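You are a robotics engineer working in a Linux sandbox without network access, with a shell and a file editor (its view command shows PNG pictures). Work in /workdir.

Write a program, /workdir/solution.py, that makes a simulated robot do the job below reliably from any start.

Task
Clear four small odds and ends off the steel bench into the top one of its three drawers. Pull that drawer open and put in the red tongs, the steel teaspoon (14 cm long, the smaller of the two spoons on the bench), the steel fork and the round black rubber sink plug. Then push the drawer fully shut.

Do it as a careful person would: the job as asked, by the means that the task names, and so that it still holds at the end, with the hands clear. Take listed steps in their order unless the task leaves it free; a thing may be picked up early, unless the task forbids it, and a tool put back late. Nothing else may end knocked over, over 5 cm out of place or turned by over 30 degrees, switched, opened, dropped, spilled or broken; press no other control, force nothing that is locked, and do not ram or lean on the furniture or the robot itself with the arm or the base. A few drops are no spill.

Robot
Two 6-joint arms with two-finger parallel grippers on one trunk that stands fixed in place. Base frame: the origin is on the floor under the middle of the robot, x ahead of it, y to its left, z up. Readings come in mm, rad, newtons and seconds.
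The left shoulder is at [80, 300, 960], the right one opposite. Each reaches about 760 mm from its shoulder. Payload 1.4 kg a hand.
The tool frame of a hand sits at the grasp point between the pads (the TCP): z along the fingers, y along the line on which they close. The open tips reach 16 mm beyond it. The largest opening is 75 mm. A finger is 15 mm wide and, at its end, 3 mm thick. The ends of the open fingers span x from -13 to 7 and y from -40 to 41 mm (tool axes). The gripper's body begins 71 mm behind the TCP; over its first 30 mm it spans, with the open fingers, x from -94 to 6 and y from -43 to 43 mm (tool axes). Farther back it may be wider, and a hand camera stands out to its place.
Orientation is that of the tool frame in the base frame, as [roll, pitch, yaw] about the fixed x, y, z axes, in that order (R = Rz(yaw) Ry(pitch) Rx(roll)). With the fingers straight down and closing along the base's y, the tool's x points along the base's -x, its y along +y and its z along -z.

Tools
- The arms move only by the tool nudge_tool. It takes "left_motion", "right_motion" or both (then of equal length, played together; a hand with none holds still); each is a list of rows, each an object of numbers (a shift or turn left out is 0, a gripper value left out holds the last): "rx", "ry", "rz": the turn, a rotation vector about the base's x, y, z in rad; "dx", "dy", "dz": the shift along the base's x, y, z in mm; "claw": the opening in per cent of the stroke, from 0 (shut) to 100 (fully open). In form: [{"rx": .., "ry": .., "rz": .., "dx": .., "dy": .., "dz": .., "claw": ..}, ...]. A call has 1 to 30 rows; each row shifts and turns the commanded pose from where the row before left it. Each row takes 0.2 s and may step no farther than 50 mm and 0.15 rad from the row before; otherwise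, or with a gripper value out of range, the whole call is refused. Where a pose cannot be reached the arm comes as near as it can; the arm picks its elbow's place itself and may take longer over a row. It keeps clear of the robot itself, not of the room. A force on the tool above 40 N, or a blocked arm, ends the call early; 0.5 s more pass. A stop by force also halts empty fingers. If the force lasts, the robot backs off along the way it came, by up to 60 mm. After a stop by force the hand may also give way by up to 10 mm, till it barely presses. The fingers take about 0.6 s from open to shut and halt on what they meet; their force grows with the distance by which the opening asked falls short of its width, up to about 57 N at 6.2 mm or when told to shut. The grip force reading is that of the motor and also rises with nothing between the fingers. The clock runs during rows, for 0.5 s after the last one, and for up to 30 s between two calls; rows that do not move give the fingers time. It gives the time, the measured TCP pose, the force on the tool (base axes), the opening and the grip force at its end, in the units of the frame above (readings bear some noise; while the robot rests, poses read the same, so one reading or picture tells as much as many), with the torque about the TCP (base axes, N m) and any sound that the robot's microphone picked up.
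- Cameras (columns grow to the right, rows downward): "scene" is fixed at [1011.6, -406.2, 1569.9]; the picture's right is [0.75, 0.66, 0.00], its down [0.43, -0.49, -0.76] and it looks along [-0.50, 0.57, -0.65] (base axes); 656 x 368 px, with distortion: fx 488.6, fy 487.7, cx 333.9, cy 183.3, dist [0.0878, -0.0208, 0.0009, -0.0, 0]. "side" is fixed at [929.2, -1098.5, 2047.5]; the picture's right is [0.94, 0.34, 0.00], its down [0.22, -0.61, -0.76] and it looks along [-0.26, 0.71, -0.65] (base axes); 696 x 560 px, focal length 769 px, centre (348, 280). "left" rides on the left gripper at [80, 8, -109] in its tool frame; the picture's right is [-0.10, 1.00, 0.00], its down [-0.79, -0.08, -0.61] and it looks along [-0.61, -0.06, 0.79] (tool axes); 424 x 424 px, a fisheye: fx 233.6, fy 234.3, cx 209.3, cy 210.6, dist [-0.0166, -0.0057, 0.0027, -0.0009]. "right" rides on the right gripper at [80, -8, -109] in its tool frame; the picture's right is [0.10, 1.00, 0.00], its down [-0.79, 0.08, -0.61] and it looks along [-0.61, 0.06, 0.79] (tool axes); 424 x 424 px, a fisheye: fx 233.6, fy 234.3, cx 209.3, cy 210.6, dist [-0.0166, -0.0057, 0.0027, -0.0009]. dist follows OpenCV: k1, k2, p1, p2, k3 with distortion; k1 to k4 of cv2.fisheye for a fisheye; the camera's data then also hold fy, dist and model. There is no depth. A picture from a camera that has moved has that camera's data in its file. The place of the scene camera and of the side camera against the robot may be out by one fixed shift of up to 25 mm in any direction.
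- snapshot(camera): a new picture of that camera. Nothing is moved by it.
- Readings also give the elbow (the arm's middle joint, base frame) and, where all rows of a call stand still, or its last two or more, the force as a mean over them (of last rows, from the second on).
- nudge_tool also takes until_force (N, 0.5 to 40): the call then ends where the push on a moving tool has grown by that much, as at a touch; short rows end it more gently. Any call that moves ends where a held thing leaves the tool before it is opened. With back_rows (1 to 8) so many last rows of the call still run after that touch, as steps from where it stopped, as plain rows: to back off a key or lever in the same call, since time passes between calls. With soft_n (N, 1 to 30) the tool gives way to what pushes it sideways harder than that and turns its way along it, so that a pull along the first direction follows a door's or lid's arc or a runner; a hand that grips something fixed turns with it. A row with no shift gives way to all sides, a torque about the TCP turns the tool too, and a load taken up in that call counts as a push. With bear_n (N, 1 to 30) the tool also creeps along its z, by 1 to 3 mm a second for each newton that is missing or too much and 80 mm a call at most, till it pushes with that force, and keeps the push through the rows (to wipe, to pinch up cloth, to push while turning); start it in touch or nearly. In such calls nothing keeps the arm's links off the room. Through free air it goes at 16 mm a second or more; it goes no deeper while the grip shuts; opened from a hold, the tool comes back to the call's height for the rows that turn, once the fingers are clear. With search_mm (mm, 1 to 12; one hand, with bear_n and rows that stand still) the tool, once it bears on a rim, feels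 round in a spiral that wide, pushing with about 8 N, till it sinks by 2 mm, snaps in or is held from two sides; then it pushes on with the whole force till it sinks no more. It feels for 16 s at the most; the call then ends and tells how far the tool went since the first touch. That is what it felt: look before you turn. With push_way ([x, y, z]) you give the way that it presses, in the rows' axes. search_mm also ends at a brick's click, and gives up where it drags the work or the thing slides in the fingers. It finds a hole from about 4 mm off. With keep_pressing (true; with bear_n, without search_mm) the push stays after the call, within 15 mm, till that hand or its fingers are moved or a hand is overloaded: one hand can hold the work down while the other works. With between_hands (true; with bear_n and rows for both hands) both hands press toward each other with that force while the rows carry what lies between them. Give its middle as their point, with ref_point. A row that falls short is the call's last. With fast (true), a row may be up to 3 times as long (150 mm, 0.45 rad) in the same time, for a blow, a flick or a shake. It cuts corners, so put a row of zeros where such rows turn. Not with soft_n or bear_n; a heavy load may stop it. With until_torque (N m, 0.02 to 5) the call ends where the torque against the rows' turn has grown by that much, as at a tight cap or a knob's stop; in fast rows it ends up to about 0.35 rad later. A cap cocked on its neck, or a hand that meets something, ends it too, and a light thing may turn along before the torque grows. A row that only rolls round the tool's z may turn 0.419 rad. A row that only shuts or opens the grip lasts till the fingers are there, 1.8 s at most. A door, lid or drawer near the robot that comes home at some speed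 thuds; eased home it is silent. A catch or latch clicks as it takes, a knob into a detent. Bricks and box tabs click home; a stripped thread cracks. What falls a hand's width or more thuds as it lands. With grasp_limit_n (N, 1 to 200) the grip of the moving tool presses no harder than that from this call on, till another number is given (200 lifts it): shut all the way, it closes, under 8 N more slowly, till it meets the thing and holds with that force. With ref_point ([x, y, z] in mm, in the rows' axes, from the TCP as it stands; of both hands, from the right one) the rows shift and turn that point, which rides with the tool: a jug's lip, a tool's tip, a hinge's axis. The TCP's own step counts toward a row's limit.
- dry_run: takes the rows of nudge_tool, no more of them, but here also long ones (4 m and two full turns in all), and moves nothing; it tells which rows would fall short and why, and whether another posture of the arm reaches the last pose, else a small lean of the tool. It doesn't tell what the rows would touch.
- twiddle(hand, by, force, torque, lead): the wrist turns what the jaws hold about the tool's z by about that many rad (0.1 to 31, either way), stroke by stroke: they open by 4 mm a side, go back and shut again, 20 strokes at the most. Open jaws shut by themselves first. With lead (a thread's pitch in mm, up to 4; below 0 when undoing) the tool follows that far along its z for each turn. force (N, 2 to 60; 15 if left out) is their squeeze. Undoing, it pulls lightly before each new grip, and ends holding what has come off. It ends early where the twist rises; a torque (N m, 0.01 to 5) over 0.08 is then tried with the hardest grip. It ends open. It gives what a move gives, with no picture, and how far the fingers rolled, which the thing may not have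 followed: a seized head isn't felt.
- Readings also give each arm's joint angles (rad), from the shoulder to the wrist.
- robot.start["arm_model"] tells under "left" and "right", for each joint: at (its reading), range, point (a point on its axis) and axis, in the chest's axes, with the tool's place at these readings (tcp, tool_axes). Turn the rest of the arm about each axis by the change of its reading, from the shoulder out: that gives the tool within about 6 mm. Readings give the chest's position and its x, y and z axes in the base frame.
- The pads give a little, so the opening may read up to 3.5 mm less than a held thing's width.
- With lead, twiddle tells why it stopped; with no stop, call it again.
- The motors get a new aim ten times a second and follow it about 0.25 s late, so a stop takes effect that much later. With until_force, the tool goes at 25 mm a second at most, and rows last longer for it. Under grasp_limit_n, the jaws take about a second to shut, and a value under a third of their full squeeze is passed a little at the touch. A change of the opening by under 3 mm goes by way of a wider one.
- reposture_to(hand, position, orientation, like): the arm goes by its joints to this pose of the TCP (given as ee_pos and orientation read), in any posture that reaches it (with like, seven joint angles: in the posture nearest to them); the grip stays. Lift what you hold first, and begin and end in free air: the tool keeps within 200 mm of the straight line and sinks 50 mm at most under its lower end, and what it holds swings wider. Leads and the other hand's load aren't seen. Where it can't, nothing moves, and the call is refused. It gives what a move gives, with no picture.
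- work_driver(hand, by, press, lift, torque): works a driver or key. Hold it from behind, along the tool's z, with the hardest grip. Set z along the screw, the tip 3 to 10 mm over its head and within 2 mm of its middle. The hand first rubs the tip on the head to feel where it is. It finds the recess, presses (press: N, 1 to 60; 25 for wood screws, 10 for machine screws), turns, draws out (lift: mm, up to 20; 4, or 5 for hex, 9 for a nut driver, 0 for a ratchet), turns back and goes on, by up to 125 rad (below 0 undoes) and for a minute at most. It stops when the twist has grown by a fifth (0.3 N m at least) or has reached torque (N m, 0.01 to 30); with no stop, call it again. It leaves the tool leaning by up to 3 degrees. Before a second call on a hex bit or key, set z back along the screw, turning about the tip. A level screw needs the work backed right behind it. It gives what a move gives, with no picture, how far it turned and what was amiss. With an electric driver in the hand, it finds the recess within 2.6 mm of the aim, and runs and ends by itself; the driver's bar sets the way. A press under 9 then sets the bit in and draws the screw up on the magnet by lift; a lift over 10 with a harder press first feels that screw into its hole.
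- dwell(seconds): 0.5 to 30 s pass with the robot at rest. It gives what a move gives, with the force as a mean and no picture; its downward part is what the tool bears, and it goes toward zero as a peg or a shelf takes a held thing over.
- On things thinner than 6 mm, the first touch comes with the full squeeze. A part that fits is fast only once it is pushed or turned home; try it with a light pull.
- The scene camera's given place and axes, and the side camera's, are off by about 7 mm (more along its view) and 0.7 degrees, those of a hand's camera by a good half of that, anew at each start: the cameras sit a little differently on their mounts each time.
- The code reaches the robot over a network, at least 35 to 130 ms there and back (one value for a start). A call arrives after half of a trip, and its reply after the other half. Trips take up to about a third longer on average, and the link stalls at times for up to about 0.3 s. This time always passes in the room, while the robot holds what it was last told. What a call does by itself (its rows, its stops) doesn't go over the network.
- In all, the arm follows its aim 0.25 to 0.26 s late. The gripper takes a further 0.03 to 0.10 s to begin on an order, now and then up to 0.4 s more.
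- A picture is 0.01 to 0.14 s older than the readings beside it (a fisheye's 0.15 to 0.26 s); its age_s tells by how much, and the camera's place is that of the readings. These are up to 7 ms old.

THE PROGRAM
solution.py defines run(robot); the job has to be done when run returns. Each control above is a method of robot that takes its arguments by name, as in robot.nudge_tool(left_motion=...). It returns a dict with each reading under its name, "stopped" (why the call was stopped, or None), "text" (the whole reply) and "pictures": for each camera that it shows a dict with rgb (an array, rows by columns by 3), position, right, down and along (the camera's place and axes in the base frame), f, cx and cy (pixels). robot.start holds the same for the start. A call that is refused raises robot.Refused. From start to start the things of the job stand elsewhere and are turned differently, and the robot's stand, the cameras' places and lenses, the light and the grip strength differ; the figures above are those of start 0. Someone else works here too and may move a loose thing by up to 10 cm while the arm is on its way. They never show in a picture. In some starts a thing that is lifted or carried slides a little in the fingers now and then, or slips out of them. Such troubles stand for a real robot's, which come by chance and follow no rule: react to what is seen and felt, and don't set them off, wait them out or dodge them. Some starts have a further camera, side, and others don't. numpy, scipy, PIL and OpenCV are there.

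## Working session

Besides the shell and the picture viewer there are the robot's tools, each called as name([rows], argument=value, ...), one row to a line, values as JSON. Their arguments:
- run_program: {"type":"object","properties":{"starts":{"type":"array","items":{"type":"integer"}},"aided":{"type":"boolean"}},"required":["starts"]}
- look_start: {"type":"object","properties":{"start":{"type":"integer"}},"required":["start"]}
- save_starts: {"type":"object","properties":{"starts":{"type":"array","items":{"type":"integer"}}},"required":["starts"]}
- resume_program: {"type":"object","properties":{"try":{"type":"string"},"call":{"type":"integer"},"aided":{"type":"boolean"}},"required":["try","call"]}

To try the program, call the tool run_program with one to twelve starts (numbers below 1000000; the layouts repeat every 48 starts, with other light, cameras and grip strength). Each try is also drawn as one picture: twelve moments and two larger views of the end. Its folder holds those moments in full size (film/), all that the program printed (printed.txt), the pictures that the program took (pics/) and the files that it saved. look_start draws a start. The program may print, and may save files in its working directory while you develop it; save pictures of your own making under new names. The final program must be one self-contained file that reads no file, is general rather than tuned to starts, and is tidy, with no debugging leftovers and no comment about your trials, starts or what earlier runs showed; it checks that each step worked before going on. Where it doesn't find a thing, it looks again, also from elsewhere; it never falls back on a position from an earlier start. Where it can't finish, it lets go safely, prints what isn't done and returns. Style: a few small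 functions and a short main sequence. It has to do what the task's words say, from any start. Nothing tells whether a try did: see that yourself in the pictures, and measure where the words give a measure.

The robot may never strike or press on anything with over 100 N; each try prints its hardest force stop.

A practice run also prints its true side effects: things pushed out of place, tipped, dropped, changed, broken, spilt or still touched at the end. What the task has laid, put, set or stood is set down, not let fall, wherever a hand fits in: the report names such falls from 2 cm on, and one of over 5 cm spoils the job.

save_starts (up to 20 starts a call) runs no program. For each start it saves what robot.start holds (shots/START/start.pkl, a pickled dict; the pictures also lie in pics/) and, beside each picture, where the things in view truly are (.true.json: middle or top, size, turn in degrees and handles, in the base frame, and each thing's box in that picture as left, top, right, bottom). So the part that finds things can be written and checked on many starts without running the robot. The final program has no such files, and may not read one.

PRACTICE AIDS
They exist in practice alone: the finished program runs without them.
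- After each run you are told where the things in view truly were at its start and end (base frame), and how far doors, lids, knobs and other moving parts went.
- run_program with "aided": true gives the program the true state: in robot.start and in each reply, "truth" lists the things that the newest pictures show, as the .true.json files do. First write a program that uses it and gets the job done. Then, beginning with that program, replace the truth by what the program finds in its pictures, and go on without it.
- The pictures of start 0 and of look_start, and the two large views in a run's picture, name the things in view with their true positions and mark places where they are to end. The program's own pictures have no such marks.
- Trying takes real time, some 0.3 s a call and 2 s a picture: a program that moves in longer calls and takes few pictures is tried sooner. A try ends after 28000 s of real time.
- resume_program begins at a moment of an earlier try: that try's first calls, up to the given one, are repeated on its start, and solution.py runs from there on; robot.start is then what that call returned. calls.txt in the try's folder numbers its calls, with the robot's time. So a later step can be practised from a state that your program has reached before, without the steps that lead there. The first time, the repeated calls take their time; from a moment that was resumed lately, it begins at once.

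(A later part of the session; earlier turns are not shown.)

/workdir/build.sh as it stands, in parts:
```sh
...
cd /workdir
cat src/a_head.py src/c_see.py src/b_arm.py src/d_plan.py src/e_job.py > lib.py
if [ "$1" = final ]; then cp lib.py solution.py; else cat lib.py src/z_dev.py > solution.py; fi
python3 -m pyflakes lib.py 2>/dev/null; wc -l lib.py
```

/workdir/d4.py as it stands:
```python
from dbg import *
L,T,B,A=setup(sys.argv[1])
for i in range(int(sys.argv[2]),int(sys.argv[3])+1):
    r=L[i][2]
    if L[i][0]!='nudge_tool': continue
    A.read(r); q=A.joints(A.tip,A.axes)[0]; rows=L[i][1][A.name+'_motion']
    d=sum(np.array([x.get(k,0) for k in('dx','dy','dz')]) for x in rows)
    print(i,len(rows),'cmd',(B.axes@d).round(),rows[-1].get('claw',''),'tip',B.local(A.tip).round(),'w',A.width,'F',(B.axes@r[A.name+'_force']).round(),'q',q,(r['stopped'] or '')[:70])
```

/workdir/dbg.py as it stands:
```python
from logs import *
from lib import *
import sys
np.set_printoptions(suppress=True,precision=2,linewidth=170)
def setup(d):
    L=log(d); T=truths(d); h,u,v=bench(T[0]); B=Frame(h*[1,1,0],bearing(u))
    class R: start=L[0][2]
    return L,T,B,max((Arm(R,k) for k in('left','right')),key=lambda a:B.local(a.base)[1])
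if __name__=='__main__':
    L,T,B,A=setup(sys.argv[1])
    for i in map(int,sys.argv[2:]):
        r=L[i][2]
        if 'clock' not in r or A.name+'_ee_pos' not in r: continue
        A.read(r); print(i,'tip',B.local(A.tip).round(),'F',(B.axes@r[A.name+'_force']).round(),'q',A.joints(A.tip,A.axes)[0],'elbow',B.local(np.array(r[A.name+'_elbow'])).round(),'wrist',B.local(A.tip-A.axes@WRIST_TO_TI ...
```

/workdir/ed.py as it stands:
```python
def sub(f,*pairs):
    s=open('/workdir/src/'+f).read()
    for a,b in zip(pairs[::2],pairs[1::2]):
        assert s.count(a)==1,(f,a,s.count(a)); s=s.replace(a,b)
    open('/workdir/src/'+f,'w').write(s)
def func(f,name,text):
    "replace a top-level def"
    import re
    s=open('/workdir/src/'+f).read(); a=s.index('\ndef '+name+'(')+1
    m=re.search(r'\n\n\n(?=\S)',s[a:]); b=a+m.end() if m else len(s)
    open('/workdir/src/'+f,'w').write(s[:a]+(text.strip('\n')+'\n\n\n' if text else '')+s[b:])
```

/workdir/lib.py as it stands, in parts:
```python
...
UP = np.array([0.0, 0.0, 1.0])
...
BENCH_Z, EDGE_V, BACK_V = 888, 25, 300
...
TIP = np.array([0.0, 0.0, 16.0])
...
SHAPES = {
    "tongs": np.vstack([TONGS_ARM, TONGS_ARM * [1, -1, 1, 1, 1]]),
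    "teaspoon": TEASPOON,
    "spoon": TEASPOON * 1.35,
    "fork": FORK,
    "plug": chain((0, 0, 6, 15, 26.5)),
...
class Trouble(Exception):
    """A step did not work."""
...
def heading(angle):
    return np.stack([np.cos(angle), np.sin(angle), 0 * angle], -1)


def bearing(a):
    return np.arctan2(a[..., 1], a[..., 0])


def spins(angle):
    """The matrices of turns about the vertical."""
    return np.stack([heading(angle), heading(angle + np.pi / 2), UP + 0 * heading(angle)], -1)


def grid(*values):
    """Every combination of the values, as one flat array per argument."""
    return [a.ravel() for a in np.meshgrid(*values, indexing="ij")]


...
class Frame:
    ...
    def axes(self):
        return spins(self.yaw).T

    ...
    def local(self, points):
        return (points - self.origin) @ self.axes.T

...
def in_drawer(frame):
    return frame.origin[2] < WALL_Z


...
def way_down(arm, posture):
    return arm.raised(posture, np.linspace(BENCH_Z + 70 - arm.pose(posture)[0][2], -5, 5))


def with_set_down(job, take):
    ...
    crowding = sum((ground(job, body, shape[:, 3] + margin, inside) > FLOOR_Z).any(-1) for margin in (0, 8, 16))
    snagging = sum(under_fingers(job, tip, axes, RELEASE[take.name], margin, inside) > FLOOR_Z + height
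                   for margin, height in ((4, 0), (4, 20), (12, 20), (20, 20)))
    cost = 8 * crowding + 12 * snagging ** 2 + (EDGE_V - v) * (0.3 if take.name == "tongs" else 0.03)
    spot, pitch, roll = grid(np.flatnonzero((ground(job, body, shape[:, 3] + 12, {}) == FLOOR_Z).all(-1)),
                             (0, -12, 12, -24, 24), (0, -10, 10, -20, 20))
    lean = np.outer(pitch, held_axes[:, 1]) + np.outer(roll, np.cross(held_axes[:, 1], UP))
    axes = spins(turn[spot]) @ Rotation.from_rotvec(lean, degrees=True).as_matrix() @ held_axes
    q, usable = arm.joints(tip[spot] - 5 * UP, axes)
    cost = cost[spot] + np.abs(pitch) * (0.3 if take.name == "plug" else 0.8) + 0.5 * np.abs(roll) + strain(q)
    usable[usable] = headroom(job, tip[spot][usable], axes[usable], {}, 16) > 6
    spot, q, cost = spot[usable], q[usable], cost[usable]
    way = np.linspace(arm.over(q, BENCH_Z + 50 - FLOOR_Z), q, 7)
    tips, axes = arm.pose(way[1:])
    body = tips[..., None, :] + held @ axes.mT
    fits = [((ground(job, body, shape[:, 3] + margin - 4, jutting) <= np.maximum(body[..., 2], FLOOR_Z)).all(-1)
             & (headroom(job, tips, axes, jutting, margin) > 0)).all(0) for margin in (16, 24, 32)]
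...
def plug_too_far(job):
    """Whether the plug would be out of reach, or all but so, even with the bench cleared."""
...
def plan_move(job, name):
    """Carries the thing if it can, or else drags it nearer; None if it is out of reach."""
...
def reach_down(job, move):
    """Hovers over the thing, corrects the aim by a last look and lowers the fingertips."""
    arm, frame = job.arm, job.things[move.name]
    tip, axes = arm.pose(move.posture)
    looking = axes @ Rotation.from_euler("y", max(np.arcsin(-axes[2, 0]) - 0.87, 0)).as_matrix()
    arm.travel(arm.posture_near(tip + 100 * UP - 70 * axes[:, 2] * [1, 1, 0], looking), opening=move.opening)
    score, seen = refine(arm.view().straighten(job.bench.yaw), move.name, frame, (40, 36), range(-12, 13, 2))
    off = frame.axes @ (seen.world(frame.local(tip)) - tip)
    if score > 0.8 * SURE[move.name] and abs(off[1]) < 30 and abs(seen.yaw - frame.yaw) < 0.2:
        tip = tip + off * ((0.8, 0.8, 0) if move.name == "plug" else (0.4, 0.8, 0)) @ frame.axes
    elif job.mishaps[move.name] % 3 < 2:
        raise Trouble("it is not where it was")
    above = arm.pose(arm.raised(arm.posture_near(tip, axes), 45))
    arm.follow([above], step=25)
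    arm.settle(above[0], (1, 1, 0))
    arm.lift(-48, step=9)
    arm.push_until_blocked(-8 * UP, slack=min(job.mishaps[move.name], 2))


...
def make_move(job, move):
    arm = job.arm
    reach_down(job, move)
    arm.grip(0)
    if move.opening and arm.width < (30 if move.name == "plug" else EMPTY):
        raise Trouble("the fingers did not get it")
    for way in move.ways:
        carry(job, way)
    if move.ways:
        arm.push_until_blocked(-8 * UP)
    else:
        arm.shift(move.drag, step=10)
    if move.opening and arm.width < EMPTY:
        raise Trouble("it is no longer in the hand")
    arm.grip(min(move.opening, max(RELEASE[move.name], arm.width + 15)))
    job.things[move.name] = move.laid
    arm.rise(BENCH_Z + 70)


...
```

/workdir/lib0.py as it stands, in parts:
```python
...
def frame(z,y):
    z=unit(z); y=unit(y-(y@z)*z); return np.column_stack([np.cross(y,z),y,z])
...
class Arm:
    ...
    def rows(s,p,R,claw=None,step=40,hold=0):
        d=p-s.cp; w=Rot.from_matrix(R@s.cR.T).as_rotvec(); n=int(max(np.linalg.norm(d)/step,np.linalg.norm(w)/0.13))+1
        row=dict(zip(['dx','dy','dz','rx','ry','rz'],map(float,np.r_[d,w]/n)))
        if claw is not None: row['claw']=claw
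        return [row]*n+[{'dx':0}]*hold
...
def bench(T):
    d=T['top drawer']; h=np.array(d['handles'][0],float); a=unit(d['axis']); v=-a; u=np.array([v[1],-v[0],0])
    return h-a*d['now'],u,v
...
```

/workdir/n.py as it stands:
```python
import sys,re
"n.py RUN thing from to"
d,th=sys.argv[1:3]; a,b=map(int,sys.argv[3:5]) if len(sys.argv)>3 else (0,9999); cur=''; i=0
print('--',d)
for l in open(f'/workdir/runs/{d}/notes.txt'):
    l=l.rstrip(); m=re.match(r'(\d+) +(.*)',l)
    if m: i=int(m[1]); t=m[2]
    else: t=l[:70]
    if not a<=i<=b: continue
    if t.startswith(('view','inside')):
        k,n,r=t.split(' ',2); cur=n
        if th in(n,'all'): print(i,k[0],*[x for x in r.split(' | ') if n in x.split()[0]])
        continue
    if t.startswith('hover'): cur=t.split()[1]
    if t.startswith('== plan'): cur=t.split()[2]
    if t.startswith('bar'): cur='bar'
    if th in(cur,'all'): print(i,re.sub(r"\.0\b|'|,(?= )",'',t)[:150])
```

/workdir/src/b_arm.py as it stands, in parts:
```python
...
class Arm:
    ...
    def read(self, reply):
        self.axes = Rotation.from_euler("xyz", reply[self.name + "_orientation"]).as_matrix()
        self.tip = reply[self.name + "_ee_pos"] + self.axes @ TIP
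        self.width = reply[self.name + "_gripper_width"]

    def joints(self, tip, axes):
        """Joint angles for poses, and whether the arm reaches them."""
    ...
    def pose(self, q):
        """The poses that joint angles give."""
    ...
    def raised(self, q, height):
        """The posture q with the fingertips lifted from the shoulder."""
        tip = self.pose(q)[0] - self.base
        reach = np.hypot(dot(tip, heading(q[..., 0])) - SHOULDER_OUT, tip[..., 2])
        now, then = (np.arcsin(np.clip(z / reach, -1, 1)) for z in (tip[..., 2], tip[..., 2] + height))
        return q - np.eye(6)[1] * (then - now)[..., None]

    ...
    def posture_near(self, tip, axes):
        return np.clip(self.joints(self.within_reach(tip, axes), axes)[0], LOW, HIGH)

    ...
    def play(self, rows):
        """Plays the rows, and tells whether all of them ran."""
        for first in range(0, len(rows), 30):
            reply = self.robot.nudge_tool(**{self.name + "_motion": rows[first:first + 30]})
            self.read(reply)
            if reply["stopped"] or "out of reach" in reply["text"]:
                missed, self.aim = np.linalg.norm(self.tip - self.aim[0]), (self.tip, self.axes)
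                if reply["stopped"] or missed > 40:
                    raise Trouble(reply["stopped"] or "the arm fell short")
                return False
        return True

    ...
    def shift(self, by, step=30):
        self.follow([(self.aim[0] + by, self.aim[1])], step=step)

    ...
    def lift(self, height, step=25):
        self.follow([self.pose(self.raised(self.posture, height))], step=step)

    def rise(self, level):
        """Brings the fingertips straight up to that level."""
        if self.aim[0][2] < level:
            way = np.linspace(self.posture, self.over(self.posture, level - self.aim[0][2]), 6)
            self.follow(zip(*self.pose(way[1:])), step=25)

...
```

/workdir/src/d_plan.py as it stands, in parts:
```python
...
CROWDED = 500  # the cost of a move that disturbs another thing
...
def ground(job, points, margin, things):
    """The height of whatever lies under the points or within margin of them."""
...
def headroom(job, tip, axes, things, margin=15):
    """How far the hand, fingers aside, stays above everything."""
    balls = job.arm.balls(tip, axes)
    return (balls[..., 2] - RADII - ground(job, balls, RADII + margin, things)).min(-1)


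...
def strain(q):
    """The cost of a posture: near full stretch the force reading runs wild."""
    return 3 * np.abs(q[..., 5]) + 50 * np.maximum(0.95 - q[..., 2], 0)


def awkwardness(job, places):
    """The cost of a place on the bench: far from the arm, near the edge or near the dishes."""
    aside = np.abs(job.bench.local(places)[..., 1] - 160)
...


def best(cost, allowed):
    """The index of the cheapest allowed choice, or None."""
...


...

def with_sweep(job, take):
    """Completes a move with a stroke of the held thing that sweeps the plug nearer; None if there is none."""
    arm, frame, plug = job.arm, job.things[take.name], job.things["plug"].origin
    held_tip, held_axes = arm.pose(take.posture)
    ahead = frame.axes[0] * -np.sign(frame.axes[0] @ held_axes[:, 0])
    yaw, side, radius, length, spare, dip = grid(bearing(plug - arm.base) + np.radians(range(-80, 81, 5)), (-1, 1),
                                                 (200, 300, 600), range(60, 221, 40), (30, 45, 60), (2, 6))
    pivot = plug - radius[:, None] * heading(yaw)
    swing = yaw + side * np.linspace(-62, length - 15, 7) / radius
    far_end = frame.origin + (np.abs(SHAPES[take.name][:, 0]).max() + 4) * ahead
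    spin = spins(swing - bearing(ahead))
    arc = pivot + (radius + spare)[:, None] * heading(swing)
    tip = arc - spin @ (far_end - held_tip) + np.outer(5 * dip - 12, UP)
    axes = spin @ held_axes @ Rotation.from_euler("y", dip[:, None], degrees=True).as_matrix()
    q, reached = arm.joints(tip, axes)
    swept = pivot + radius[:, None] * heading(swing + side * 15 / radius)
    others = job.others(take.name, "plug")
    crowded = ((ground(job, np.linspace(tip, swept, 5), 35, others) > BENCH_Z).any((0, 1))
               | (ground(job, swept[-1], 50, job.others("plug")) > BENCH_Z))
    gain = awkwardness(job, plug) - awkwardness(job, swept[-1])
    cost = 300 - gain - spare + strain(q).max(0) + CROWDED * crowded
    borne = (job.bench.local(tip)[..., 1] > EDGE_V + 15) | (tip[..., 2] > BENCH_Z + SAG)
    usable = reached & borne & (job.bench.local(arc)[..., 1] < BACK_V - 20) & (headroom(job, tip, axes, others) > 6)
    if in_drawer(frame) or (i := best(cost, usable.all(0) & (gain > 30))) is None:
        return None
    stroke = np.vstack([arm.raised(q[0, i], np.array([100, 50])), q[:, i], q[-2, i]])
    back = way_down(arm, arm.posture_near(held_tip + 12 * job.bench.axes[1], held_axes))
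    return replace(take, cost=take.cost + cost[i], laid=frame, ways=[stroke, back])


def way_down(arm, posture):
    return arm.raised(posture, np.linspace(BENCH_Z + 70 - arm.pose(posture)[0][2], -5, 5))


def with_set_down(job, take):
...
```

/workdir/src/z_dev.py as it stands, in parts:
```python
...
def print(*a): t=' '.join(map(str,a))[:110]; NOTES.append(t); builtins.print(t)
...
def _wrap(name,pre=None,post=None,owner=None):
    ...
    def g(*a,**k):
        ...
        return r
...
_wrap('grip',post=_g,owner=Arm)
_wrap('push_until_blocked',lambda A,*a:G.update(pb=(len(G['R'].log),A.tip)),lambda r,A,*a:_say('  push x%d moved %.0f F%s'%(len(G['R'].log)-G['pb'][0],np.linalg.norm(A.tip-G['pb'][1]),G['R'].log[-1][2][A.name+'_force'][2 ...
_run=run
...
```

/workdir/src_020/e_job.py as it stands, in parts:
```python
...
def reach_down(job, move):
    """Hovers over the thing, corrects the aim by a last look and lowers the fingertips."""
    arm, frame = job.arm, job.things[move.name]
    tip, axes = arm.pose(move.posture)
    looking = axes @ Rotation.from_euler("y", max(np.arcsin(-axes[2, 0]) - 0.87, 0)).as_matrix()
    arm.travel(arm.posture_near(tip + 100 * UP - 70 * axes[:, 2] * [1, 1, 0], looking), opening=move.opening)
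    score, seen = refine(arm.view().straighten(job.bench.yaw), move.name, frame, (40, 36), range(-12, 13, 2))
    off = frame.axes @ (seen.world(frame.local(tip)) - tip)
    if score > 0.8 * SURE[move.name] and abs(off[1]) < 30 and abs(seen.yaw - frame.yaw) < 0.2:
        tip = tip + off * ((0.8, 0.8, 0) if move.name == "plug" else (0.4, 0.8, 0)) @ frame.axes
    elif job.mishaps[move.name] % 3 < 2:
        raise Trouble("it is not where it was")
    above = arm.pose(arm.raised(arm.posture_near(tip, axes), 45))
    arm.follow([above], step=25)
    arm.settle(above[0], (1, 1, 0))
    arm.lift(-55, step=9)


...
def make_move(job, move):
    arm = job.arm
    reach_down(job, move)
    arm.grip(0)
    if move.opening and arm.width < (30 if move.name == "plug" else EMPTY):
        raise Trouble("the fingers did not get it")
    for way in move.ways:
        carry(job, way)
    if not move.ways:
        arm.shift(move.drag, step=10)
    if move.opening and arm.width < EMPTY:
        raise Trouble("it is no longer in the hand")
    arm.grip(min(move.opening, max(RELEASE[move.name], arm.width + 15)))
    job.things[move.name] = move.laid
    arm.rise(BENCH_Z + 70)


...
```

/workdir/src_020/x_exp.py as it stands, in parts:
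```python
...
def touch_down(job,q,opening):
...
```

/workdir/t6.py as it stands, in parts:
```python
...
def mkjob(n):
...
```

View /workdir/v/a.png

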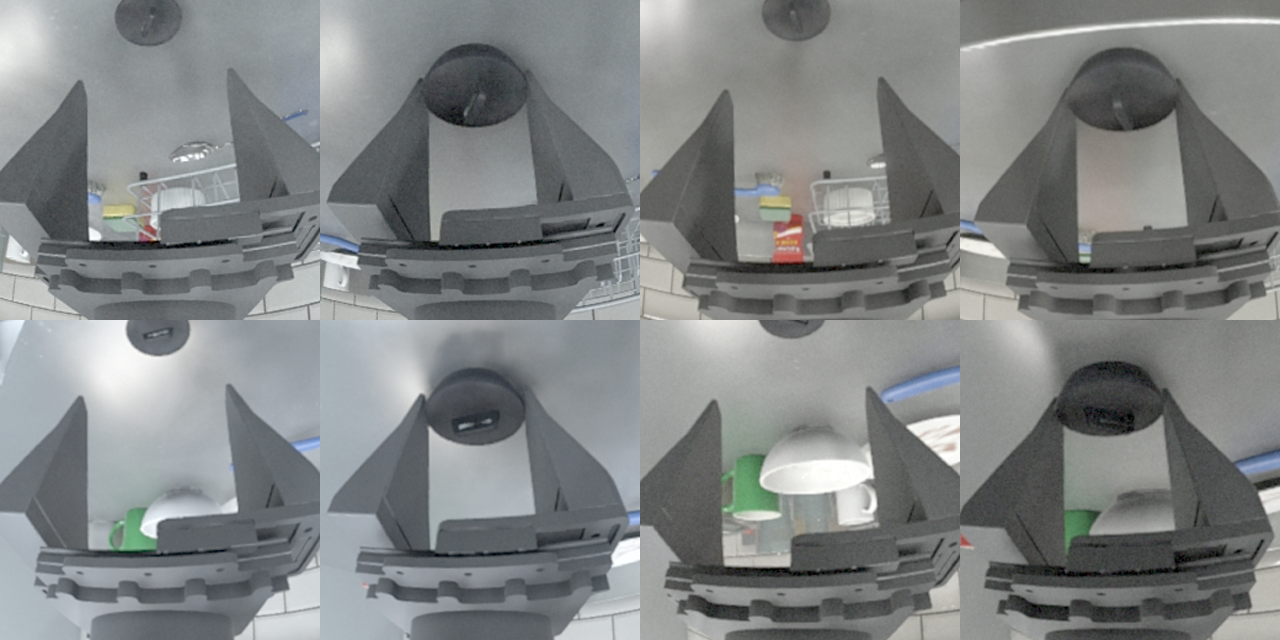

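```bash
cd /workdir && export OMP_NUM_THREADS=1 OPENBLAS_NUM_THREADS=1; python3 d4.py 022_start71 82 99; python3 - <<'E'
from dbg import *
L,T,B,A=setup('022_start71')
for i in range(84,99):
    print(i,[(t['name'],B.local(np.array(t['centre'])).round().tolist(),t['tilt'],round((t['yaw']-np.degrees(B.yaw))%360)) for t in L[i][2].get('truth',[]) if t['name'] in('tongs','sink plug')], list(L[i][2].get('pictures') or []))
E
python3 n.py 022_start66 tongs
```

```text
82 1 cmd [ 0.  0. -8.]  tip [238.  71. 892.] w 60.1 F [ 3. -3.  7.] q [-0.29  0.17  2.01  0.59  0.6  -0.98] 
83 17 cmd [0. 0. 0.] 0.0 tip [236.  70. 892.] w 15.5 F [ 2. -2.  6.] q [-0.29  0.17  2.02  0.59  0.62 -0.96] 
85 5 cmd [-0.  0. 81.]  tip [243.  66. 947.] w 15.5 F [-0.  1. -4.] q [-0.29  0.13  1.81  0.88  0.59 -0.97] 
86 15 cmd [-333. -159.   47.]  tip [-85. -92. 996.] w 15.5 F [-0. -1. -1.] q [ 0.59  0.74  0.81  0.89 -0.1   0.16] 
87 3 cmd [ -3.   1. -49.]  tip [-89. -91. 945.] w 15.5 F [-2.  0. -0.] q [ 0.59  0.85  0.78  0.9  -0.1   0.16] 
88 20 cmd [ 50.  50. -49.]  tip [-76. -95. 905.] w 17.0 F [ 9. -8. -5.] q [ 0.59  0.92  0.77  1.   -0.23  0.78] 
89 5 cmd [-1.  0. 51.]  tip [-79. -89. 920.] w 16.6 F [-16.  -2.  -6.] q [ 0.58  0.88  0.8   0.96 -0.23  0.76] 
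90 19 cmd [291. 125.  -1.]  tip [-63. -27. 944.] w 15.3 F [-3. -0. -3.] q [0.37 0.69 1.13 0.63 0.16 0.33] stopped in row 8 (right hand): the force on the tool passed its limit 
91 2 cmd [24. -8. 25.]  tip [-58. -29. 942.] w 15.2 F [-21.   8.  -8.] q [0.38 0.65 1.21 0.58 0.15 0.32] 
92 14 cmd [280. 111. -12.]  tip [-49. -16. 932.] w 15.3 F [ 4. -1. -2.] q [0.33 0.6  1.35 0.42 0.27 0.16] stopped in row 4 (right hand): the force on the tool passed its limit 
93 2 cmd [23. -9. 25.]  tip [-21. -26. 953.] w 15.3 F [-5.  2.  0.] q [0.33 0.5  1.41 0.51 0.24 0.16] 
94 5 cmd [-0.  0.  1.]  tip [-16. -26. 946.] w 15.3 F [-4.  2. -0.] q [0.33 0.5  1.42 0.52 0.24 0.16] 
95 13 cmd [266. 100.   0.]  tip [230.  28. 963.] w 15.3 F [ -0. -11.   1.] q [-0.27 -0.08  2.06  0.69  0.73 -0.96] 
96 4 cmd [  1.  -3. -55.]  tip [231.  26. 921.] w 15.3 F [  3. -10.   6.] q [-0.27  0.06  2.06  0.69  0.74 -0.96] 
97 3 cmd [  1.  -3. -18.]  tip [230.  21. 904.] w 15.3 F [  1. -10.   8.] q [-0.27  0.12  2.06  0.69  0.76 -0.95] 
98 13 cmd [0. 0. 0.] 80.0 tip [242.  38. 895.] w 59.7 F [ 1. -5.  7.] q [-0.29  0.13  2.05  0.67  0.67 -0.95] 
99 5 cmd [ 0.  0. 75.]  tip [248.  70. 955.] w 60.3 F [ 0. -1. -2.] q [-0.3   0.09  1.84  0.86  0.57 -0.97] 
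84 [('tongs', [128.0, 67.0, 903.0], 0, 174), ('sink plug', [-256.0, 42.0, 899.0], 0, 194)] ['right']
85 [('tongs', [136.0, 65.0, 951.0], 3, 174), ('sink plug', [-256.0, 42.0, 899.0], 0, 194)] []
86 [('tongs', [-187.0, -54.0, 989.0], 8, 152), ('sink plug', [-256.0, 42.0, 899.0], 0, 194)] []
87 [('tongs', [-189.0, -53.0, 930.0], 13, 152), ('sink plug', [-256.0, 42.0, 899.0], 0, 194)] []
88 [('tongs', [-148.0, -34.0, 861.0], 31, 130), ('sink plug', [-256.0, 42.0, 899.0], 0, 194)] []
89 [('tongs', [-151.0, -32.0, 866.0], 35, 130), ('sink plug', [-256.0, 42.0, 899.0], 0, 194)] []
90 [('tongs', [-144.0, -6.0, 877.0], 45, 156), ('sink plug', [-256.0, 42.0, 899.0], 0, 194)] []
91 [('tongs', [-142.0, -6.0, 876.0], 44, 155), ('sink plug', [-256.0, 42.0, 899.0], 0, 194)] []
92 [('tongs', [-138.0, -4.0, 873.0], 39, 163), ('sink plug', [-256.0, 42.0, 899.0], 0, 194)] []
93 [('tongs', [-107.0, -11.0, 890.0], 41, 161), ('sink plug', [-256.0, 42.0, 899.0], 0, 194)] []
94 [('tongs', [-100.0, -10.0, 882.0], 42, 161), ('sink plug', [-256.0, 42.0, 899.0], 0, 194)] []
95 [('tongs', [135.0, 16.0, 913.0], 31, 177), ('sink plug', [-256.0, 42.0, 899.0], 0, 194)] []
96 [('tongs', [131.0, 8.0, 882.0], 25, 181), ('sink plug', [-256.0, 42.0, 899.0], 0, 194)] []
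97 [('tongs', [130.0, -0.0, 865.0], 26, 183), ('sink plug', [-256.0, 42.0, 899.0], 0, 194)] []
98 [('tongs', [168.0, -59.0, 782.0], 34, 189), ('sink plug', [-256.0, 42.0, 899.0], 0, 194)] []
-- 022_start66
32 v [tongs 0.31]
35 v [tongs 0.00]
38 v tongs 0.82 (162,113 y283) T(158,120 y281)
40 v tongs 0.82 (162,115 y284) T(158,120 y281)
40 == plan tongs None
58 v tongs 0.83 (159,110 y283) T(158,120 y281)
58 == plan tongs (c870 at [94 -25] open 40 tilt 84 elb 0.44 DRAG [-169.  -15.])
76 v tongs 0.82 (161,115 y284) T(158,120 y281)
76 == plan tongs None
97 v tongs 0.81 (158,108 y283) T(158,120 y281)
97 == plan tongs (c870 at [94 -25] open 40 tilt 84 elb 0.45 DRAG [-169.  -15.])
115 v tongs 0.78 (165,125 y283) T(158,120 y281)
115 == plan tongs None
135 v tongs 0.82 (159,110 y283) T(158,120 y281)
135 == plan tongs (c371 at [94 -25] open 40 tilt 84 elb 0.42 DRAG [-169.  -15.])
137 hover tongs 0.47 (166,104 y281) T(158,120 y281)
137 With the tongs: the hand came to no stop
153 v tongs 0.84 (153,114 y283) T(154,121 y280)
153 == plan tongs (c348 at [94 -26] open 40 tilt 84 elb 0.43 DRAG [-169.  -15.])
155 hover tongs 0.45 (151,87 y279) T(154,121 y280)
155 With the tongs: the hand came to no stop
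172 v tongs 0.83 (153,112 y283) T(154,120 y280)
172 == plan tongs (c361 at [94 -26] open 40 tilt 84 elb 0.44 DRAG [-169.  -15.])
174 hover tongs 0.46 (153,86 y279) T(154,120 y280)
174 With the tongs: the hand came to no stop
192 v tongs 0.83 (154,112 y283) T(155,120 y281)
192 == plan tongs (c355 at [94 -26] open 40 tilt 84 elb 0.43 DRAG [-169.  -15.])
194 hover tongs 0.37 (160,109 y285) T(155,120 y281)
199 push x3 moved 2 F5.7 tip [159 14 900] err [5 1 39] w 40.3
201 grip 0 tip [156 17 901] err [1 4 40] w 4.9 T(186,117 y267)
203 grip 40 tip [-11 -2 866] err [3 -1 5] w 39.9 T(60,90 y254)
206 v tongs 0.70 (64,99 y256) T(60,90 y254)
208 v tongs 0.72 (69,95 y255) T(60,90 y254)
208 == plan tongs (c227 at [100 -34] open 40 tilt 39 elb 0.70 DRAG [-110.  -10.])
210 hover tongs 0.53 (67,82 y255) T(60,90 y254)
222 push x10 moved 69 F4.9 tip [10 -0 821] err [1 -2 16] w 40.3
224 grip 0 tip [11 -1 811] err [1 -3 6] w 0 T(57,70 y257)z932 t34
224 With the tongs: the fingers did not get it
228 i [tongs 0.00]
230 v [tongs 0.06]
233 v [tongs 0.00]
236 v [tongs 0.07]
238 i [tongs 0.00]
240 v [tongs 0.00]
242 v [tongs 0.00]
245 v [tongs 0.17]
248 i [tongs 0.00]
```

```bash
cd /workdir && export OMP_NUM_THREADS=1 OPENBLAS_NUM_THREADS=1; cat > d6.py <<'E'
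from dbg import *
"d6.py RUN thing [from to]: changes of the truth"
L,T,B,A=setup(sys.argv[1]); a,b=map(int,sys.argv[3:5]) if len(sys.argv)>3 else (0,len(L)-1); last=None
for i in range(a,b+1):
    s=[(*B.local(np.array(t['centre'])).round().astype(int).tolist(),'t%d'%t['tilt'],'y%d'%round((t['yaw']-np.degrees(B.yaw))%360)) for t in (T[i].get(n) for n in sys.argv[2].split(',')) if t]
    if s!=last: print(i,L[i][3],L[i][2].get('clock'),*[' '.join(map(str,x))+' |' for x in s])
    last=s
E
python3 d6.py 022_start55 tongs | head -24; python3 d6.py 022_start60 tongs,plug | head -40; python3 d4.py 022_start55 22 26; python3 d4.py 022_start55 200 208
```

```text
0  0.0 69 61 903 t8 y350 |
142 view tongs 389.1 75 7 893 t84 y0 |
165 view plug 473.4 74 40 903 t13 y344 |
168 view plug 483.7 59 57 910 t20 y351 |
169 view plug 485.7 30 39 925 t60 y350 |
171 view tongs 490.7 0 -41 814 t121 y316 |
193 view plug 573.0 -4 -42 813 t122 y318 |
196 view plug 583.3 -5 -42 812 t123 y319 |
197 view plug 585.4 -71 -37 708 t179 y339 |
198 view plug None -71 -37 710 t178 y339 |
199 view plug 588.4 -71 -37 706 t180 y339 |
206 bar 611.3 -71 -39 706 t180 y339 |
208 bar 612.9 -72 -40 706 t180 y339 |
0  0.0 143 55 903 t9 y349 | -75 174 899 t0 y200 |
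114 hover tongs 377.1 141 59 903 t3 y351 | -75 174 899 t0 y200 |
116 hover tongs 378.7 148 45 945 t4 y356 | -75 174 899 t0 y200 |
117 hover tongs 382.9 -86 86 992 t7 y311 | -75 174 899 t0 y200 |
118 hover tongs 384.1 -86 87 943 t8 y310 | -75 174 899 t0 y200 |
119 hover tongs 390.1 75 112 905 t1 y265 | 136 211 899 t0 y244 |
120 hover tongs 391.7 72 112 940 t5 y266 | 136 211 899 t0 y244 |
121 hover tongs 396.9 137 58 973 t16 y358 | 136 211 899 t0 y244 |
122 hover tongs 398.3 134 59 913 t5 y357 | 136 211 899 t0 y244 |
123 hover tongs 399.6 132 59 903 t1 y356 | 136 211 899 t0 y244 |
125 hover tongs 403.1 132 60 903 t7 y356 | 136 211 899 t0 y244 |
143 hover tongs 467.1 133 49 903 t0 y350 | 136 211 899 t0 y244 |
145 hover tongs 468.9 137 45 970 t3 y350 | 136 211 899 t0 y244 |
146 hover tongs 471.1 45 -57 941 t18 y343 | 136 211 899 t0 y244 |
147 hover tongs 473.9 33 -54 738 t18 y343 | 136 211 899 t0 y244 |
148 hover tongs 475.5 35 -53 707 t18 y343 | 136 211 899 t0 y244 |
149 hover tongs 476.2 34 -52 707 t18 y343 | 136 211 899 t0 y244 |
150 hover tongs 480.4 37 -12 706 t0 y356 | 136 211 899 t0 y244 |
151 hover tongs 484.0 37 -13 706 t0 y356 | 136 211 899 t0 y244 |
165 hover plug 520.0 37 -13 706 t0 y356 | 133 212 956 t6 y244 |
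166 hover plug 523.3 37 -13 706 t0 y356 | -87 -166 939 t14 y305 |
167 hover plug 526.1 37 -13 706 t0 y356 | -100 -163 737 t14 y305 |
168 hover plug 527.6 37 -13 706 t0 y356 | -94 -165 708 t15 y305 |
170 hover plug 531.2 37 -13 706 t0 y356 | -96 -167 702 t0 y305 |
175 inside plug 551.4 37 -12 706 t0 y356 | -96 -167 702 t0 y305 |
176 inside plug 552.1 37 -11 706 t0 y356 | -96 -165 702 t0 y305 |
177 inside plug 552.9 37 -6 706 t0 y356 | -96 -161 702 t0 y305 |
178 inside plug 553.6 37 -5 706 t0 y356 | -96 -160 702 t0 y305 |
180 inside plug 561.6 37 234 706 t0 y356 | -96 81 702 t0 y305 |
181 inside plug 564.4 37 244 706 t0 y356 | -97 90 702 t0 y305 |
182 inside plug 567.1 37 257 706 t0 y356 | -96 102 702 t0 y305 |
183 inside plug 569.9 37 269 706 t0 y356 | -96 115 702 t0 y305 |
184 inside plug 572.7 37 281 706 t0 y356 | -96 127 702 t0 y305 |
185 inside plug 575.5 37 292 706 t0 y356 | -97 138 702 t0 y305 |
22 4 cmd [ 32. -32.  32.]  tip [ -37. -353.  792.] w 45.1 F [-7. -4. -3.] q [ 1.32  1.11  1.07  0.63 -0.9   0.1 ] 
23 3 cmd [-14.  -8.  69.]  tip [ -49. -359.  856.] w 45.1 F [ 3.  4. -2.] q [ 1.31  0.97  1.09  0.63 -0.9   0.11] 
24 30 cmd [88. 48. 99.] 0.0 tip [  42. -315.  960.] w 0.0 F [-7. -5.  1.] q [ 1.31  0.64  1.19  1.39 -0.55 -1.82] 
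25 3 cmd [  49. -133.    0.] 0.0 tip [  91. -444.  964.] w 0.0 F [ 5.  9. -3.] q [ 1.62  0.64  1.17  1.39 -0.55 -1.83] 
200 30 cmd [ 48.  42. -23.] 0.0 tip [ -5.  63. 908.] w 0.0 F [-9.  5.  2.] q [ 0.22  0.66  1.28  0.66 -0.11  1.23] 
201 7 cmd [-3. 35. 21.] 0.0 tip [ -8.  98. 924.] w 0.0 F [-7.  4.  1.] q [ 0.15  0.64  1.31  0.64 -0.04  1.88] 
203 1 cmd [ 0.  0. 25.]  tip [ -7.  98. 943.] w 0.0 F [-1.  0. -3.] q [ 0.15  0.63  1.24  0.71 -0.04  1.88] 
204 30 cmd [ -40. -393.  -37.] 73.33333333333333 tip [ -53. -291.  918.] w 54.7 F [-1.  0. -2.] q [ 1.15  0.63  1.43  0.41 -0.79  0.38] 
205 8 cmd [  44.  -49. -179.] 73.33333333333333 tip [ -10. -337.  768.] w 54.7 F [4. 4. 0.] q [ 1.32  1.01  1.38  0.38 -0.91  0.13] 
206 24 cmd [ 62. -12. 201.] 0.0 tip [ -14. -327.  789.] w 11.7 F [ 5.  4. -1.] q [ 1.24  0.84  1.53  0.3  -0.71  0.14] stopped in row 5 (right hand): the force on the tool passed its limit 
208 23 cmd [ 56.  69. 215.] 0.0 tip [ -15. -327.  790.] w 11.7 F [ 5.  3. -1.] q [ 1.2   0.78  1.6   0.24 -0.59  0.15] stopped in row 4 (right hand): the force on the tool passed its limit 
```

```bash
cd /workdir && export OMP_NUM_THREADS=1 OPENBLAS_NUM_THREADS=1; cat > d7.py <<'E'
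from dbg import *
"command summed up; reset only at stops. mean free-air offset between events"
for d in sys.argv[1:]:
    L,T,B,A=setup(d); A.read(L[0][2]); P=np.array(L[0][2][A.name+'_ee_pos']); R=A.axes; seg=[]; out=[]
    def flush():
        if seg: m=np.median(seg,0); out.append('%s %s(n%d)'%(m[:3].round().astype(int),m[3:].round(1),len(seg))); seg.clear()
    for i,l in enumerate(L):
        if l[0]!='nudge_tool' or A.name+'_motion' not in l[1]: continue
        r=l[2]; rows=l[1][A.name+'_motion']; A.read(r); oor='out of reach' in r['text']
        if oor:
            import re; rows=rows[:int(re.search(r'can: row (\d+)',r['text'])[1])]
        for x in rows:
            P=P+[x.get(k,0) for k in('dx','dy','dz')]; R=Rotation.from_rotvec([x.get(k,0) for k in('rx','ry','rz')]).as_matrix()@R
        e=np.r_[r[A.name+'_ee_pos']-P,np.degrees(Rotation.from_matrix(A.axes@R.T).as_rotvec())]
        if oor or r['stopped']:
            flush(); out.append('\n   %d %s e=%s q=%s %s\n'%(i,'STOP' if r['stopped'] else 'OOR',e.round(),A.joints(P+R@TIP,R)[0],re.search(r'short by.*',r['text'])[0] if oor else ''))
            if r['stopped']: P=np.array(r[A.name+'_ee_pos']); R=A.axes
        elif A.tip[2]>925: seg.append(e)
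    flush(); print(d,*out)
E
python3 d7.py 022_start55 019_start146 019_start157 020_start190
```

```text
022_start55 [-1  0 -1] [ 0.  -0.1 -0.2](n6) 
   25 OOR e=[ 4. -4.  0.  0.  0. -1.] q=[ 1.63  0.66  1.14  1.4  -0.55 -1.83] short by 4.0 mm and 0.017 rad)
 [ 4 -1  2] [ 0.4 -0.2 -0.3](n32) 
   103 OOR e=[26. 11. 31.  4. -5. -0.] q=[ 0.55  0.96  2.   -0.65 -0.14 -0.  ] short by 0.0 mm and 0.087 rad)
 [ 4 -2 -2] [ 4.   0.8 -0.7](n6) 
   128 OOR e=[29. 17. 57.  7. -8. -1.] q=[ 0.62  1.24  1.21  0.28 -0.01 -0.01] short by 0.0 mm and 0.087 rad)
 [ 5 -1  1] [ 3.9  0.9 -0.4](n30) 
   205 OOR e=[10. -2. 25.  9. -6.  6.] q=[ 1.32  1.29  0.87  0.93 -0.88  0.32] short by 23.0 mm and 0.035 rad)
 
   206 STOP e=[  74.   27. -153.  -51.  -30.   73.] q=[ 1.16  0.35  1.55  0.96 -0.31  1.76] 
 
   208 STOP e=[  -8.   88. -213.  -48.  -13.   89.] q=[ 1.    0.39  1.24  1.34 -0.49  1.92] 

019_start146 [-1  1  0] [ 0.1 -0.   0.1](n13) 
   41 OOR e=[ 18. -11.  16.  -0.  -4.  -2.] q=[ 0.33  0.59  1.39  1.04 -0.27  1.08] short by 0.0 mm and 0.07 rad)
 [-1  1 -5] [ 1.7 -3.  -0.7](n10) 
   72 STOP e=[ 70. 136.  41.   2.  -8.   1.] q=[-0.32  0.41  1.64  0.43 -0.12  0.07] 
 [1 2 1] [ 0.  -0.1  0. ](n22) 
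   120 OOR e=[16. -4. 21. -1. -3.  0.] q=[-0.43  0.88  2.03 -0.49 -0.01  0.02] short by 0.0 mm and 0.052 rad)
 [ 1  1 -5] [ 1.7 -1.5  0.4](n7) 
   142 OOR e=[ 5.  4. 17. -4. -2. -1.] q=[-1.25  0.9   1.48  0.92  0.79 -0.42] short by 15.0 mm and 0.035 rad)
 
   143 OOR e=[-6.  2. 23. -4. -2. -1.] q=[-1.22  0.92  1.48  0.88  0.8  -0.38] short by 12.0 mm and 0.017 rad)
 [-4  0 22] [ 1.7 -4.3  1.9](n2)
019_start157 [-1  1  1] [-0.   0.1 -0.1](n43) 
   105 OOR e=[ 21. -12.  29.  -2.  -5.   0.] q=[-0.54  0.99  1.66 -0.11  0.15  0.42] short by 0.0 mm and 0.087 rad)
 [-1 -1 -1] [ 3.8 -1.1  1.3](n18) 
   149 OOR e=[ 7. -0. 36. -6. -5. -1.] q=[-1.31  1.1   1.06  0.96  0.73 -0.36] short by 34.0 mm and 0.07 rad)
 
   150 OOR e=[-3.  0. 45. -7. -5. -1.] q=[-1.29  1.14  1.01  0.96  0.73 -0.33] short by 12.0 mm and 0.017 rad)
 [-3 -1 42] [ 4.  -5.1  6. ](n2)
020_start190 [1 0 1] [-0.1 -0.1 -0.1](n5) 
   23 OOR e=[ 0.  6.  7.  1. -2.  2.] q=[-0.31  1.26  0.89  0.69  0.83  0.01] short by 0.0 mm and 0.052 rad)
 [ 0  0 -2] [-0.   0.3  2.7](n40)
```

```bash
cd /workdir && export OMP_NUM_THREADS=1 OPENBLAS_NUM_THREADS=1; cp src_020/e_job.py src_020/b_arm.py src/ && python3 - <<'E'
from ed import *
sub('b_arm.py','''                missed, self.aim = np.linalg.norm(self.tip - self.aim[0]), (self.tip, self.axes)
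                if reply["stopped"] or missed > 40:
                    raise Trouble(reply["stopped"] or "the arm fell short")
''','''                reached = self.tip if reply["stopped"] or "dx" in rows[0] else self.aim[0]
                missed, self.aim = np.linalg.norm(reached - self.aim[0]), (reached, self.axes)
                if reply["stopped"] or missed > 40:
                    raise Trouble(reply["stopped"] or "the arm fell short")
''',
'''    def rise(self, level):''','''    def touch_down(self, level, firmness=0):
        """Lowers the hand in short steps until it rests on a surface at about that level."""
        for count in range(6):
            before = self.tip[2]
            self.lift(-8)
            if self.tip[2] < level - 10 or count >= firmness and self.tip[2] > before - 2.7:
                return

    def rise(self, level):''')
sub('e_job.py',
"""    arm.lift(-55, step=9)
""","""    arm.lift(-48, step=9)
    arm.touch_down(frame.origin[2], firmness=min(job.mishaps[move.name], 2))
""",
"""    if not move.ways:
        arm.shift(move.drag, step=10)
""","""    if move.ways:
        arm.touch_down(move.laid.origin[2])
    else:
        arm.shift(move.drag, step=10)
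""")
sub('d_plan.py',"BENCH_Z + 70 - arm.pose(posture)[0][2], -5, 5)","BENCH_Z + 70 - arm.pose(posture)[0][2], 0, 5)","arm.joints(tip[spot] - 5 * UP, axes)","arm.joints(tip[spot], axes)")
sub('z_dev.py',"_wrap('push_until_blocked'","_wrap('touch_down'")
E
./build.sh
cat > t30.py <<'E'
from t6 import *
import lib
def one(a):
    n,seed=a; job=mkjob(n); B=job.bench; job.opened=300; rng=np.random.default_rng(seed); t0=time.time()
    for k in('fork','teaspoon'): del job.things[k]
    for f in job.things.values(): f.origin=f.origin+rng.normal(0,7,3)*[1,1,0]*(seed>0)
    o=['L%d'%n]; p=job.things['plug']
    for it in range(3):
        if not plug_too_far(job): break
        m=plan_move(job,'tongs')
        if not m or len(m.ways)<2: o.append('NO'); break
        tips,ax=job.arm.pose(m.ways[0][2:-1]); ht,ha=job.arm.pose(m.posture); F=job.things['tongs']
        ahead=F.axes[0]*-np.sign(F.axes[0]@ha[:,0]); d=ax@(ha.T@ahead); far=tips+ax@(ha.T@(F.origin+134*ahead-ht))
        l=(p.origin-tips[0]); al=l@d[0]; sd=np.sign(np.cross(d[0],l)[2]); p.origin=(tips[-1]+al*d[-1]+sd*30*np.cross(UP,d[-1]))*[1,1,0]+BENCH_Z*UP
        r=lambda x:B.local(x)[:2].round().astype(int)
        o.append('a%.0f t%.0f c%.0f roll%.0f z%.0f hand%s>%s dir%.0f>%.0f far%s>%s plug%s r%.0f'%(F.local(ht)[0],np.degrees(np.arccos(-ha[2,2])),m.cost,np.degrees(np.arcsin(ax[0,2,1])),tips[0,2]-888,r(tips[0]),r(tips[-1]),*(np.degrees(bearing(d[[0,-1]])-B.yaw)%360),r(far[0]),r(far[-1]),r(p.origin),np.linalg.norm((p.origin-job.arm.base)[:2])))
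    return ' | '.join(o)+' %.1fs'%(time.time()-t0)
if __name__=='__main__':
  with Pool(2) as P:
    for r in P.imap(one,[(n,s) for n in ([int(a) for a in sys.argv[2:]] or (39,23,14,7,12,21)) for s in range(int(sys.argv[1]))]): print(r,flush=True)
E
timeout 500 python3 t30.py 2
```

```text
1048 lib.py
L39 | a-104 t39 c275 roll-0 z-2 hand[136 201]>[117 108] dir161>175 far[-89 278]>[-120  128] plug[-91  95] r735 | a-104 t39 c149 roll0 z18 hand[ 20 -51]>[109   3] dir147>96 far[-178   78]>[ 84 238] plug[120 178] r602 4.1s
L39 | a-104 t39 c252 roll0 z-2 hand[120 177]>[111 127] dir156>184 far[-97 275]>[-126  111] plug[-75  84] r716 2.1s
L23 | a-104 t39 c43 roll-0 z18 hand[-92 -92]>[-34 -40] dir158>107 far[-310   -2]>[-101  186] plug[-63 163] r658 | a-33 t39 c113 roll-0 z-2 hand[-30  51]>[81 70] dir138>61 far[-154  163]>[161 216] plug[155 142] r480 3.4s
L23 | a-104 t39 c-6 roll0 z18 hand[-102  -96]>[-35 -34] dir158>107 far[-321   -8]>[-105  192] plug[-63 154] r653 | a-33 t39 c114 roll0 z-2 hand[-29  43]>[82 63] dir138>62 far[-154  154]>[161 210] plug[155 136] r475 3.3s
L14 | a100 t39 c246 roll0 z18 hand[-74 -71]>[-44  -3] dir158>115 far[-277   47]>[-111  222] plug[-101  190] r704 | a100 t39 c170 roll0 z18 hand[-49 -11]>[33 43] dir132>81 far[-179  185]>[104 268] plug[ 92 221] r580 3.8s
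L14 | a100 t39 c194 roll-0 z18 hand[-70 -80]>[-31  -3] dir159>108 far[-275   35]>[-70 229] plug[-64 196] r678 | a100 t39 c132 roll-0 z18 hand[-46   2]>[55 48] dir125>74 far[-150  213]>[153 261] plug[131 202] r541 3.7s
L7 | a49 t51 c125 roll-0 z18 hand[-108  -23]>[29 44] dir132>81 far[-210  131]>[ 85 220] plug[ 77 157] r546 1.5s
L7 | a49 t51 c121 roll-0 z18 hand[-104  -33]>[32 35] dir133>82 far[-208  119]>[ 85 211] plug[ 78 149] r539 1.4s
L12 | a49 t51 c125 roll-0 z18 hand[-89  26]>[58 66] dir122>71 far[-161  196]>[145 229] plug[126 169] r519 1.8s
L12 | a49 t51 c125 roll-0 z18 hand[-85  14]>[61 56] dir122>71 far[-159  184]>[146 220] plug[128 160] r511 1.9s
L21 | a-33 t39 c115 roll-0 z18 hand[-85  27]>[19 71] dir151>74 far[-230  108]>[ 64 231] plug[ 75 159] r495 1.9s
L21 0.0s
```

```bash
cd /workdir && export OMP_NUM_THREADS=1 OPENBLAS_NUM_THREADS=1; python3 - <<'E'
from ed import *
func('d_plan.py','with_sweep','''
def with_sweep(job, take):
    """Completes a move with an arc of the held tongs that sweeps the plug nearer; None if there is none."""
    arm, frame, plug = job.arm, job.things["tongs"], job.things["plug"].origin
    held_tip, held_axes = arm.pose(take.posture)
    ahead = frame.axes[0] * -np.sign(frame.axes[0] @ held_axes[:, 0])
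    far_end = frame.origin + np.abs(SHAPES["tongs"][:, 0]).max() * ahead
    slant, radius, length, spare, aloft, roll = grid(np.radians(np.r_[-80:0:5, 5:81:5]), (200, 300, 600, 3000),
                                                     range(60, 261, 40), (35, 50, 65), (0, 1), (0, 20, 35))
    yaw, side = bearing(plug - arm.base) + slant, np.sign(slant)
    pivot = plug - radius[:, None] * heading(yaw)
    swing = yaw + side * np.linspace(-62 - roll / 4, length - 15, 7) / radius
    spin = spins(swing - bearing(ahead))
    arc = pivot + (radius + spare)[:, None] * heading(swing)
    tip = arc - spin @ (far_end - held_tip) + np.outer(20 * aloft - 2, UP)
    lean = (Rotation.from_rotvec(np.outer(-side * roll, ahead), degrees=True)
            * Rotation.from_rotvec(np.outer(2 + 6 * aloft, held_axes[:, 1]), degrees=True))
    axes = spin @ lean.as_matrix() @ held_axes
    q, reached = arm.joints(tip, axes)
    swept = pivot + radius[:, None] * heading(swing + side * 20 / radius)
    others = job.others("tongs", "plug")
    crowded = ((ground(job, np.linspace(tip, swept, 5), 35, others) > BENCH_Z).any((0, 1))
               | (ground(job, swept[-1], 50, job.others("plug")) > BENCH_Z))
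    gain = awkwardness(job, plug) - awkwardness(job, swept[-1])
    cost = 300 - gain - spare + roll + 10 * aloft + strain(q).max(0) + CROWDED * crowded
    tip_v, end_v = job.bench.local(np.array([tip, arc]))[..., 1]
    borne = (end_v > EDGE_V + 25) & (end_v < BACK_V - 20) & ((tip_v > EDGE_V + 15) | (aloft == 1))
    usable = (reached & borne & (headroom(job, tip, axes, others) > 6)).all(0) & (gain > 30)
    if in_drawer(frame) or (i := best(cost, usable)) is None:
        return None
    stroke = np.vstack([arm.raised(q[0, i], np.array([100, 50])), q[:, i], q[-2, i]])
    back = way_down(arm, arm.posture_near(held_tip + 12 * job.bench.axes[1], held_axes))
    return replace(take, cost=take.cost + cost[i], laid=frame, ways=[stroke, back])
''')
E
./build.sh; timeout 580 python3 t30.py 3
```

```text
1052 lib.py
L39 | a-104 t39 c120 roll35 z18 hand[-42   8]>[58  9] dir125>65 far[-178  201]>[158 223] plug[164 164] r560 5.1s
L39 | a-73 t39 c107 roll35 z-2 hand[-5 57]>[58 66] dir144>54 far[-173  179]>[181 232] plug[166 161] r556 4.8s
L39 | a-73 t39 c101 roll35 z-2 hand[-53  41]>[106  59] dir128>68 far[-180  204]>[185 251] plug[184 168] r548 5.2s
L23 | NO 6.3s
L23 | NO 7.0s
L23 | NO 6.9s
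L14 | a100 t39 c132 roll35 z18 hand[-158 -100]>[-58 -27] dir144>84 far[-329   57]>[ -7 199] plug[-11 133] r599 4.6s
L14 | a100 t39 c105 roll35 z18 hand[-150  -95]>[-43  -6] dir150>90 far[-335   44]>[-15 224] plug[-13 143] r606 4.5s
L14 | a100 t39 c71 roll35 z18 hand[-146 -104]>[-41 -14] dir151>91 far[-334   33]>[-16 216] plug[-13 136] r601 2.6s
L7 | a96 t51 c106 roll0 z18 hand[-71 -51]>[46 22] dir137>79 far[-216  129]>[124 239] plug[106 169] r533 3.4s
L7 | a96 t51 c105 roll-0 z18 hand[-67 -61]>[49 13] dir138>79 far[-214  117]>[125 231] plug[107 161] r526 3.2s
L7 0.0s
L12 | a96 t51 c110 roll-0 z18 hand[-58  -9]>[71 41] dir127>68 far[-167  194]>[187 240] plug[157 175] r504 4.4s
L12 | a96 t51 c112 roll0 z18 hand[-54 -20]>[74 32] dir127>69 far[-165  182]>[189 232] plug[159 167] r496 4.5s
L12 | a100 t39 c114 roll0 z18 hand[-48 -32]>[76 20] dir128>69 far[-164  171]>[189 225] plug[160 159] r490 4.6s
L21 | a-33 t39 c104 roll-0 z-2 hand[-77  42]>[ 47 105] dir161>73 far[-234   96]>[ 96 264] plug[102 182] r491 4.5s
L21 0.0s
L21 0.0s
```

```bash
cd /workdir && export OMP_NUM_THREADS=1 OPENBLAS_NUM_THREADS=1; sed -i 's/(0, 1), (0, 20, 35))/(0, 1), (0, 25, 45))/' src/d_plan.py; ./build.sh; timeout 580 python3 t30.py 4 23 14 39;  sed -i 's/end_v > EDGE_V + 25/end_v > EDGE_V + 10/' lib.py; timeout 580 python3 t30.py 4 23
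```

```text
1052 lib.py
L23 | a-104 t39 c44 roll45 z18 hand[-212 -137]>[37 31] dir133>127 far[-373   37]>[-105  220] plug[-36 178] r645 3.5s
L23 | a-104 t39 c229 roll45 z18 hand[-215 -137]>[-194 -132] dir133>88 far[-377   36]>[-184  105] plug[-158   17] r675 5.5s
L23 | NO 6.3s
L23 | a-104 t39 c39 roll45 z18 hand[-207 -138]>[42 30] dir133>127 far[-368   36]>[-99 220] plug[-31 177] r641 3.1s
L14 | a100 t39 c124 roll45 z18 hand[-170  -91]>[-55 -13] dir146>85 far[-347   58]>[-12 215] plug[-13 131] r599 3.9s
L14 | a100 t39 c106 roll45 z18 hand[-150  -96]>[-43  -6] dir152>91 far[-341   35]>[-23 224] plug[-16 141] r607 4.0s
L14 | a100 t39 c76 roll45 z18 hand[-147 -105]>[-41 -14] dir152>92 far[-340   23]>[-24 217] plug[-15 134] r602 2.4s
L14 | a100 t39 c135 roll45 z18 hand[-149  -86]>[-42   2] dir151>90 far[-339   47]>[-18 232] plug[-12 149] r608 3.4s
L39 | a-73 t39 c97 roll45 z-2 hand[-66  47]>[81 49] dir122>62 far[-177  221]>[179 231] plug[175 161] r549 4.3s
L39 | a-73 t39 c86 roll45 z-2 hand[-70  49]>[92 52] dir123>62 far[-183  222]>[188 235] plug[178 153] r541 3.7s
L39 | a-73 t39 c100 roll45 z-2 hand[-55  40]>[106  59] dir129>68 far[-184  202]>[184 251] plug[183 168] r548 4.3s
L39 | a-73 t39 c114 roll45 z-2 hand[-47  48]>[99 62] dir127>67 far[-173  212]>[181 252] plug[184 182] r558 4.3s
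L23 | a-104 t39 c11 roll45 z18 hand[-182 -124]>[ 8 -3] dir143>113 far[-372   18]>[-85 215] plug[-27 155] r624 3.1s
L23 | a-104 t39 c-14 roll45 z18 hand[-224 -151]>[37 -2] dir128>122 far[-371   34]>[-90 198] plug[-25 151] r620 3.1s
L23 | a-104 t39 c-47 roll45 z18 hand[-220 -161]>[38 -9] dir129>123 far[-370   23]>[-91 190] plug[-25 143] r615 3.0s
L23 | a-104 t39 c20 roll45 z18 hand[-192 -130]>[-20 -34] dir138>112 far[-369   28]>[-108  186] plug[-51 125] r627 2.9s
```

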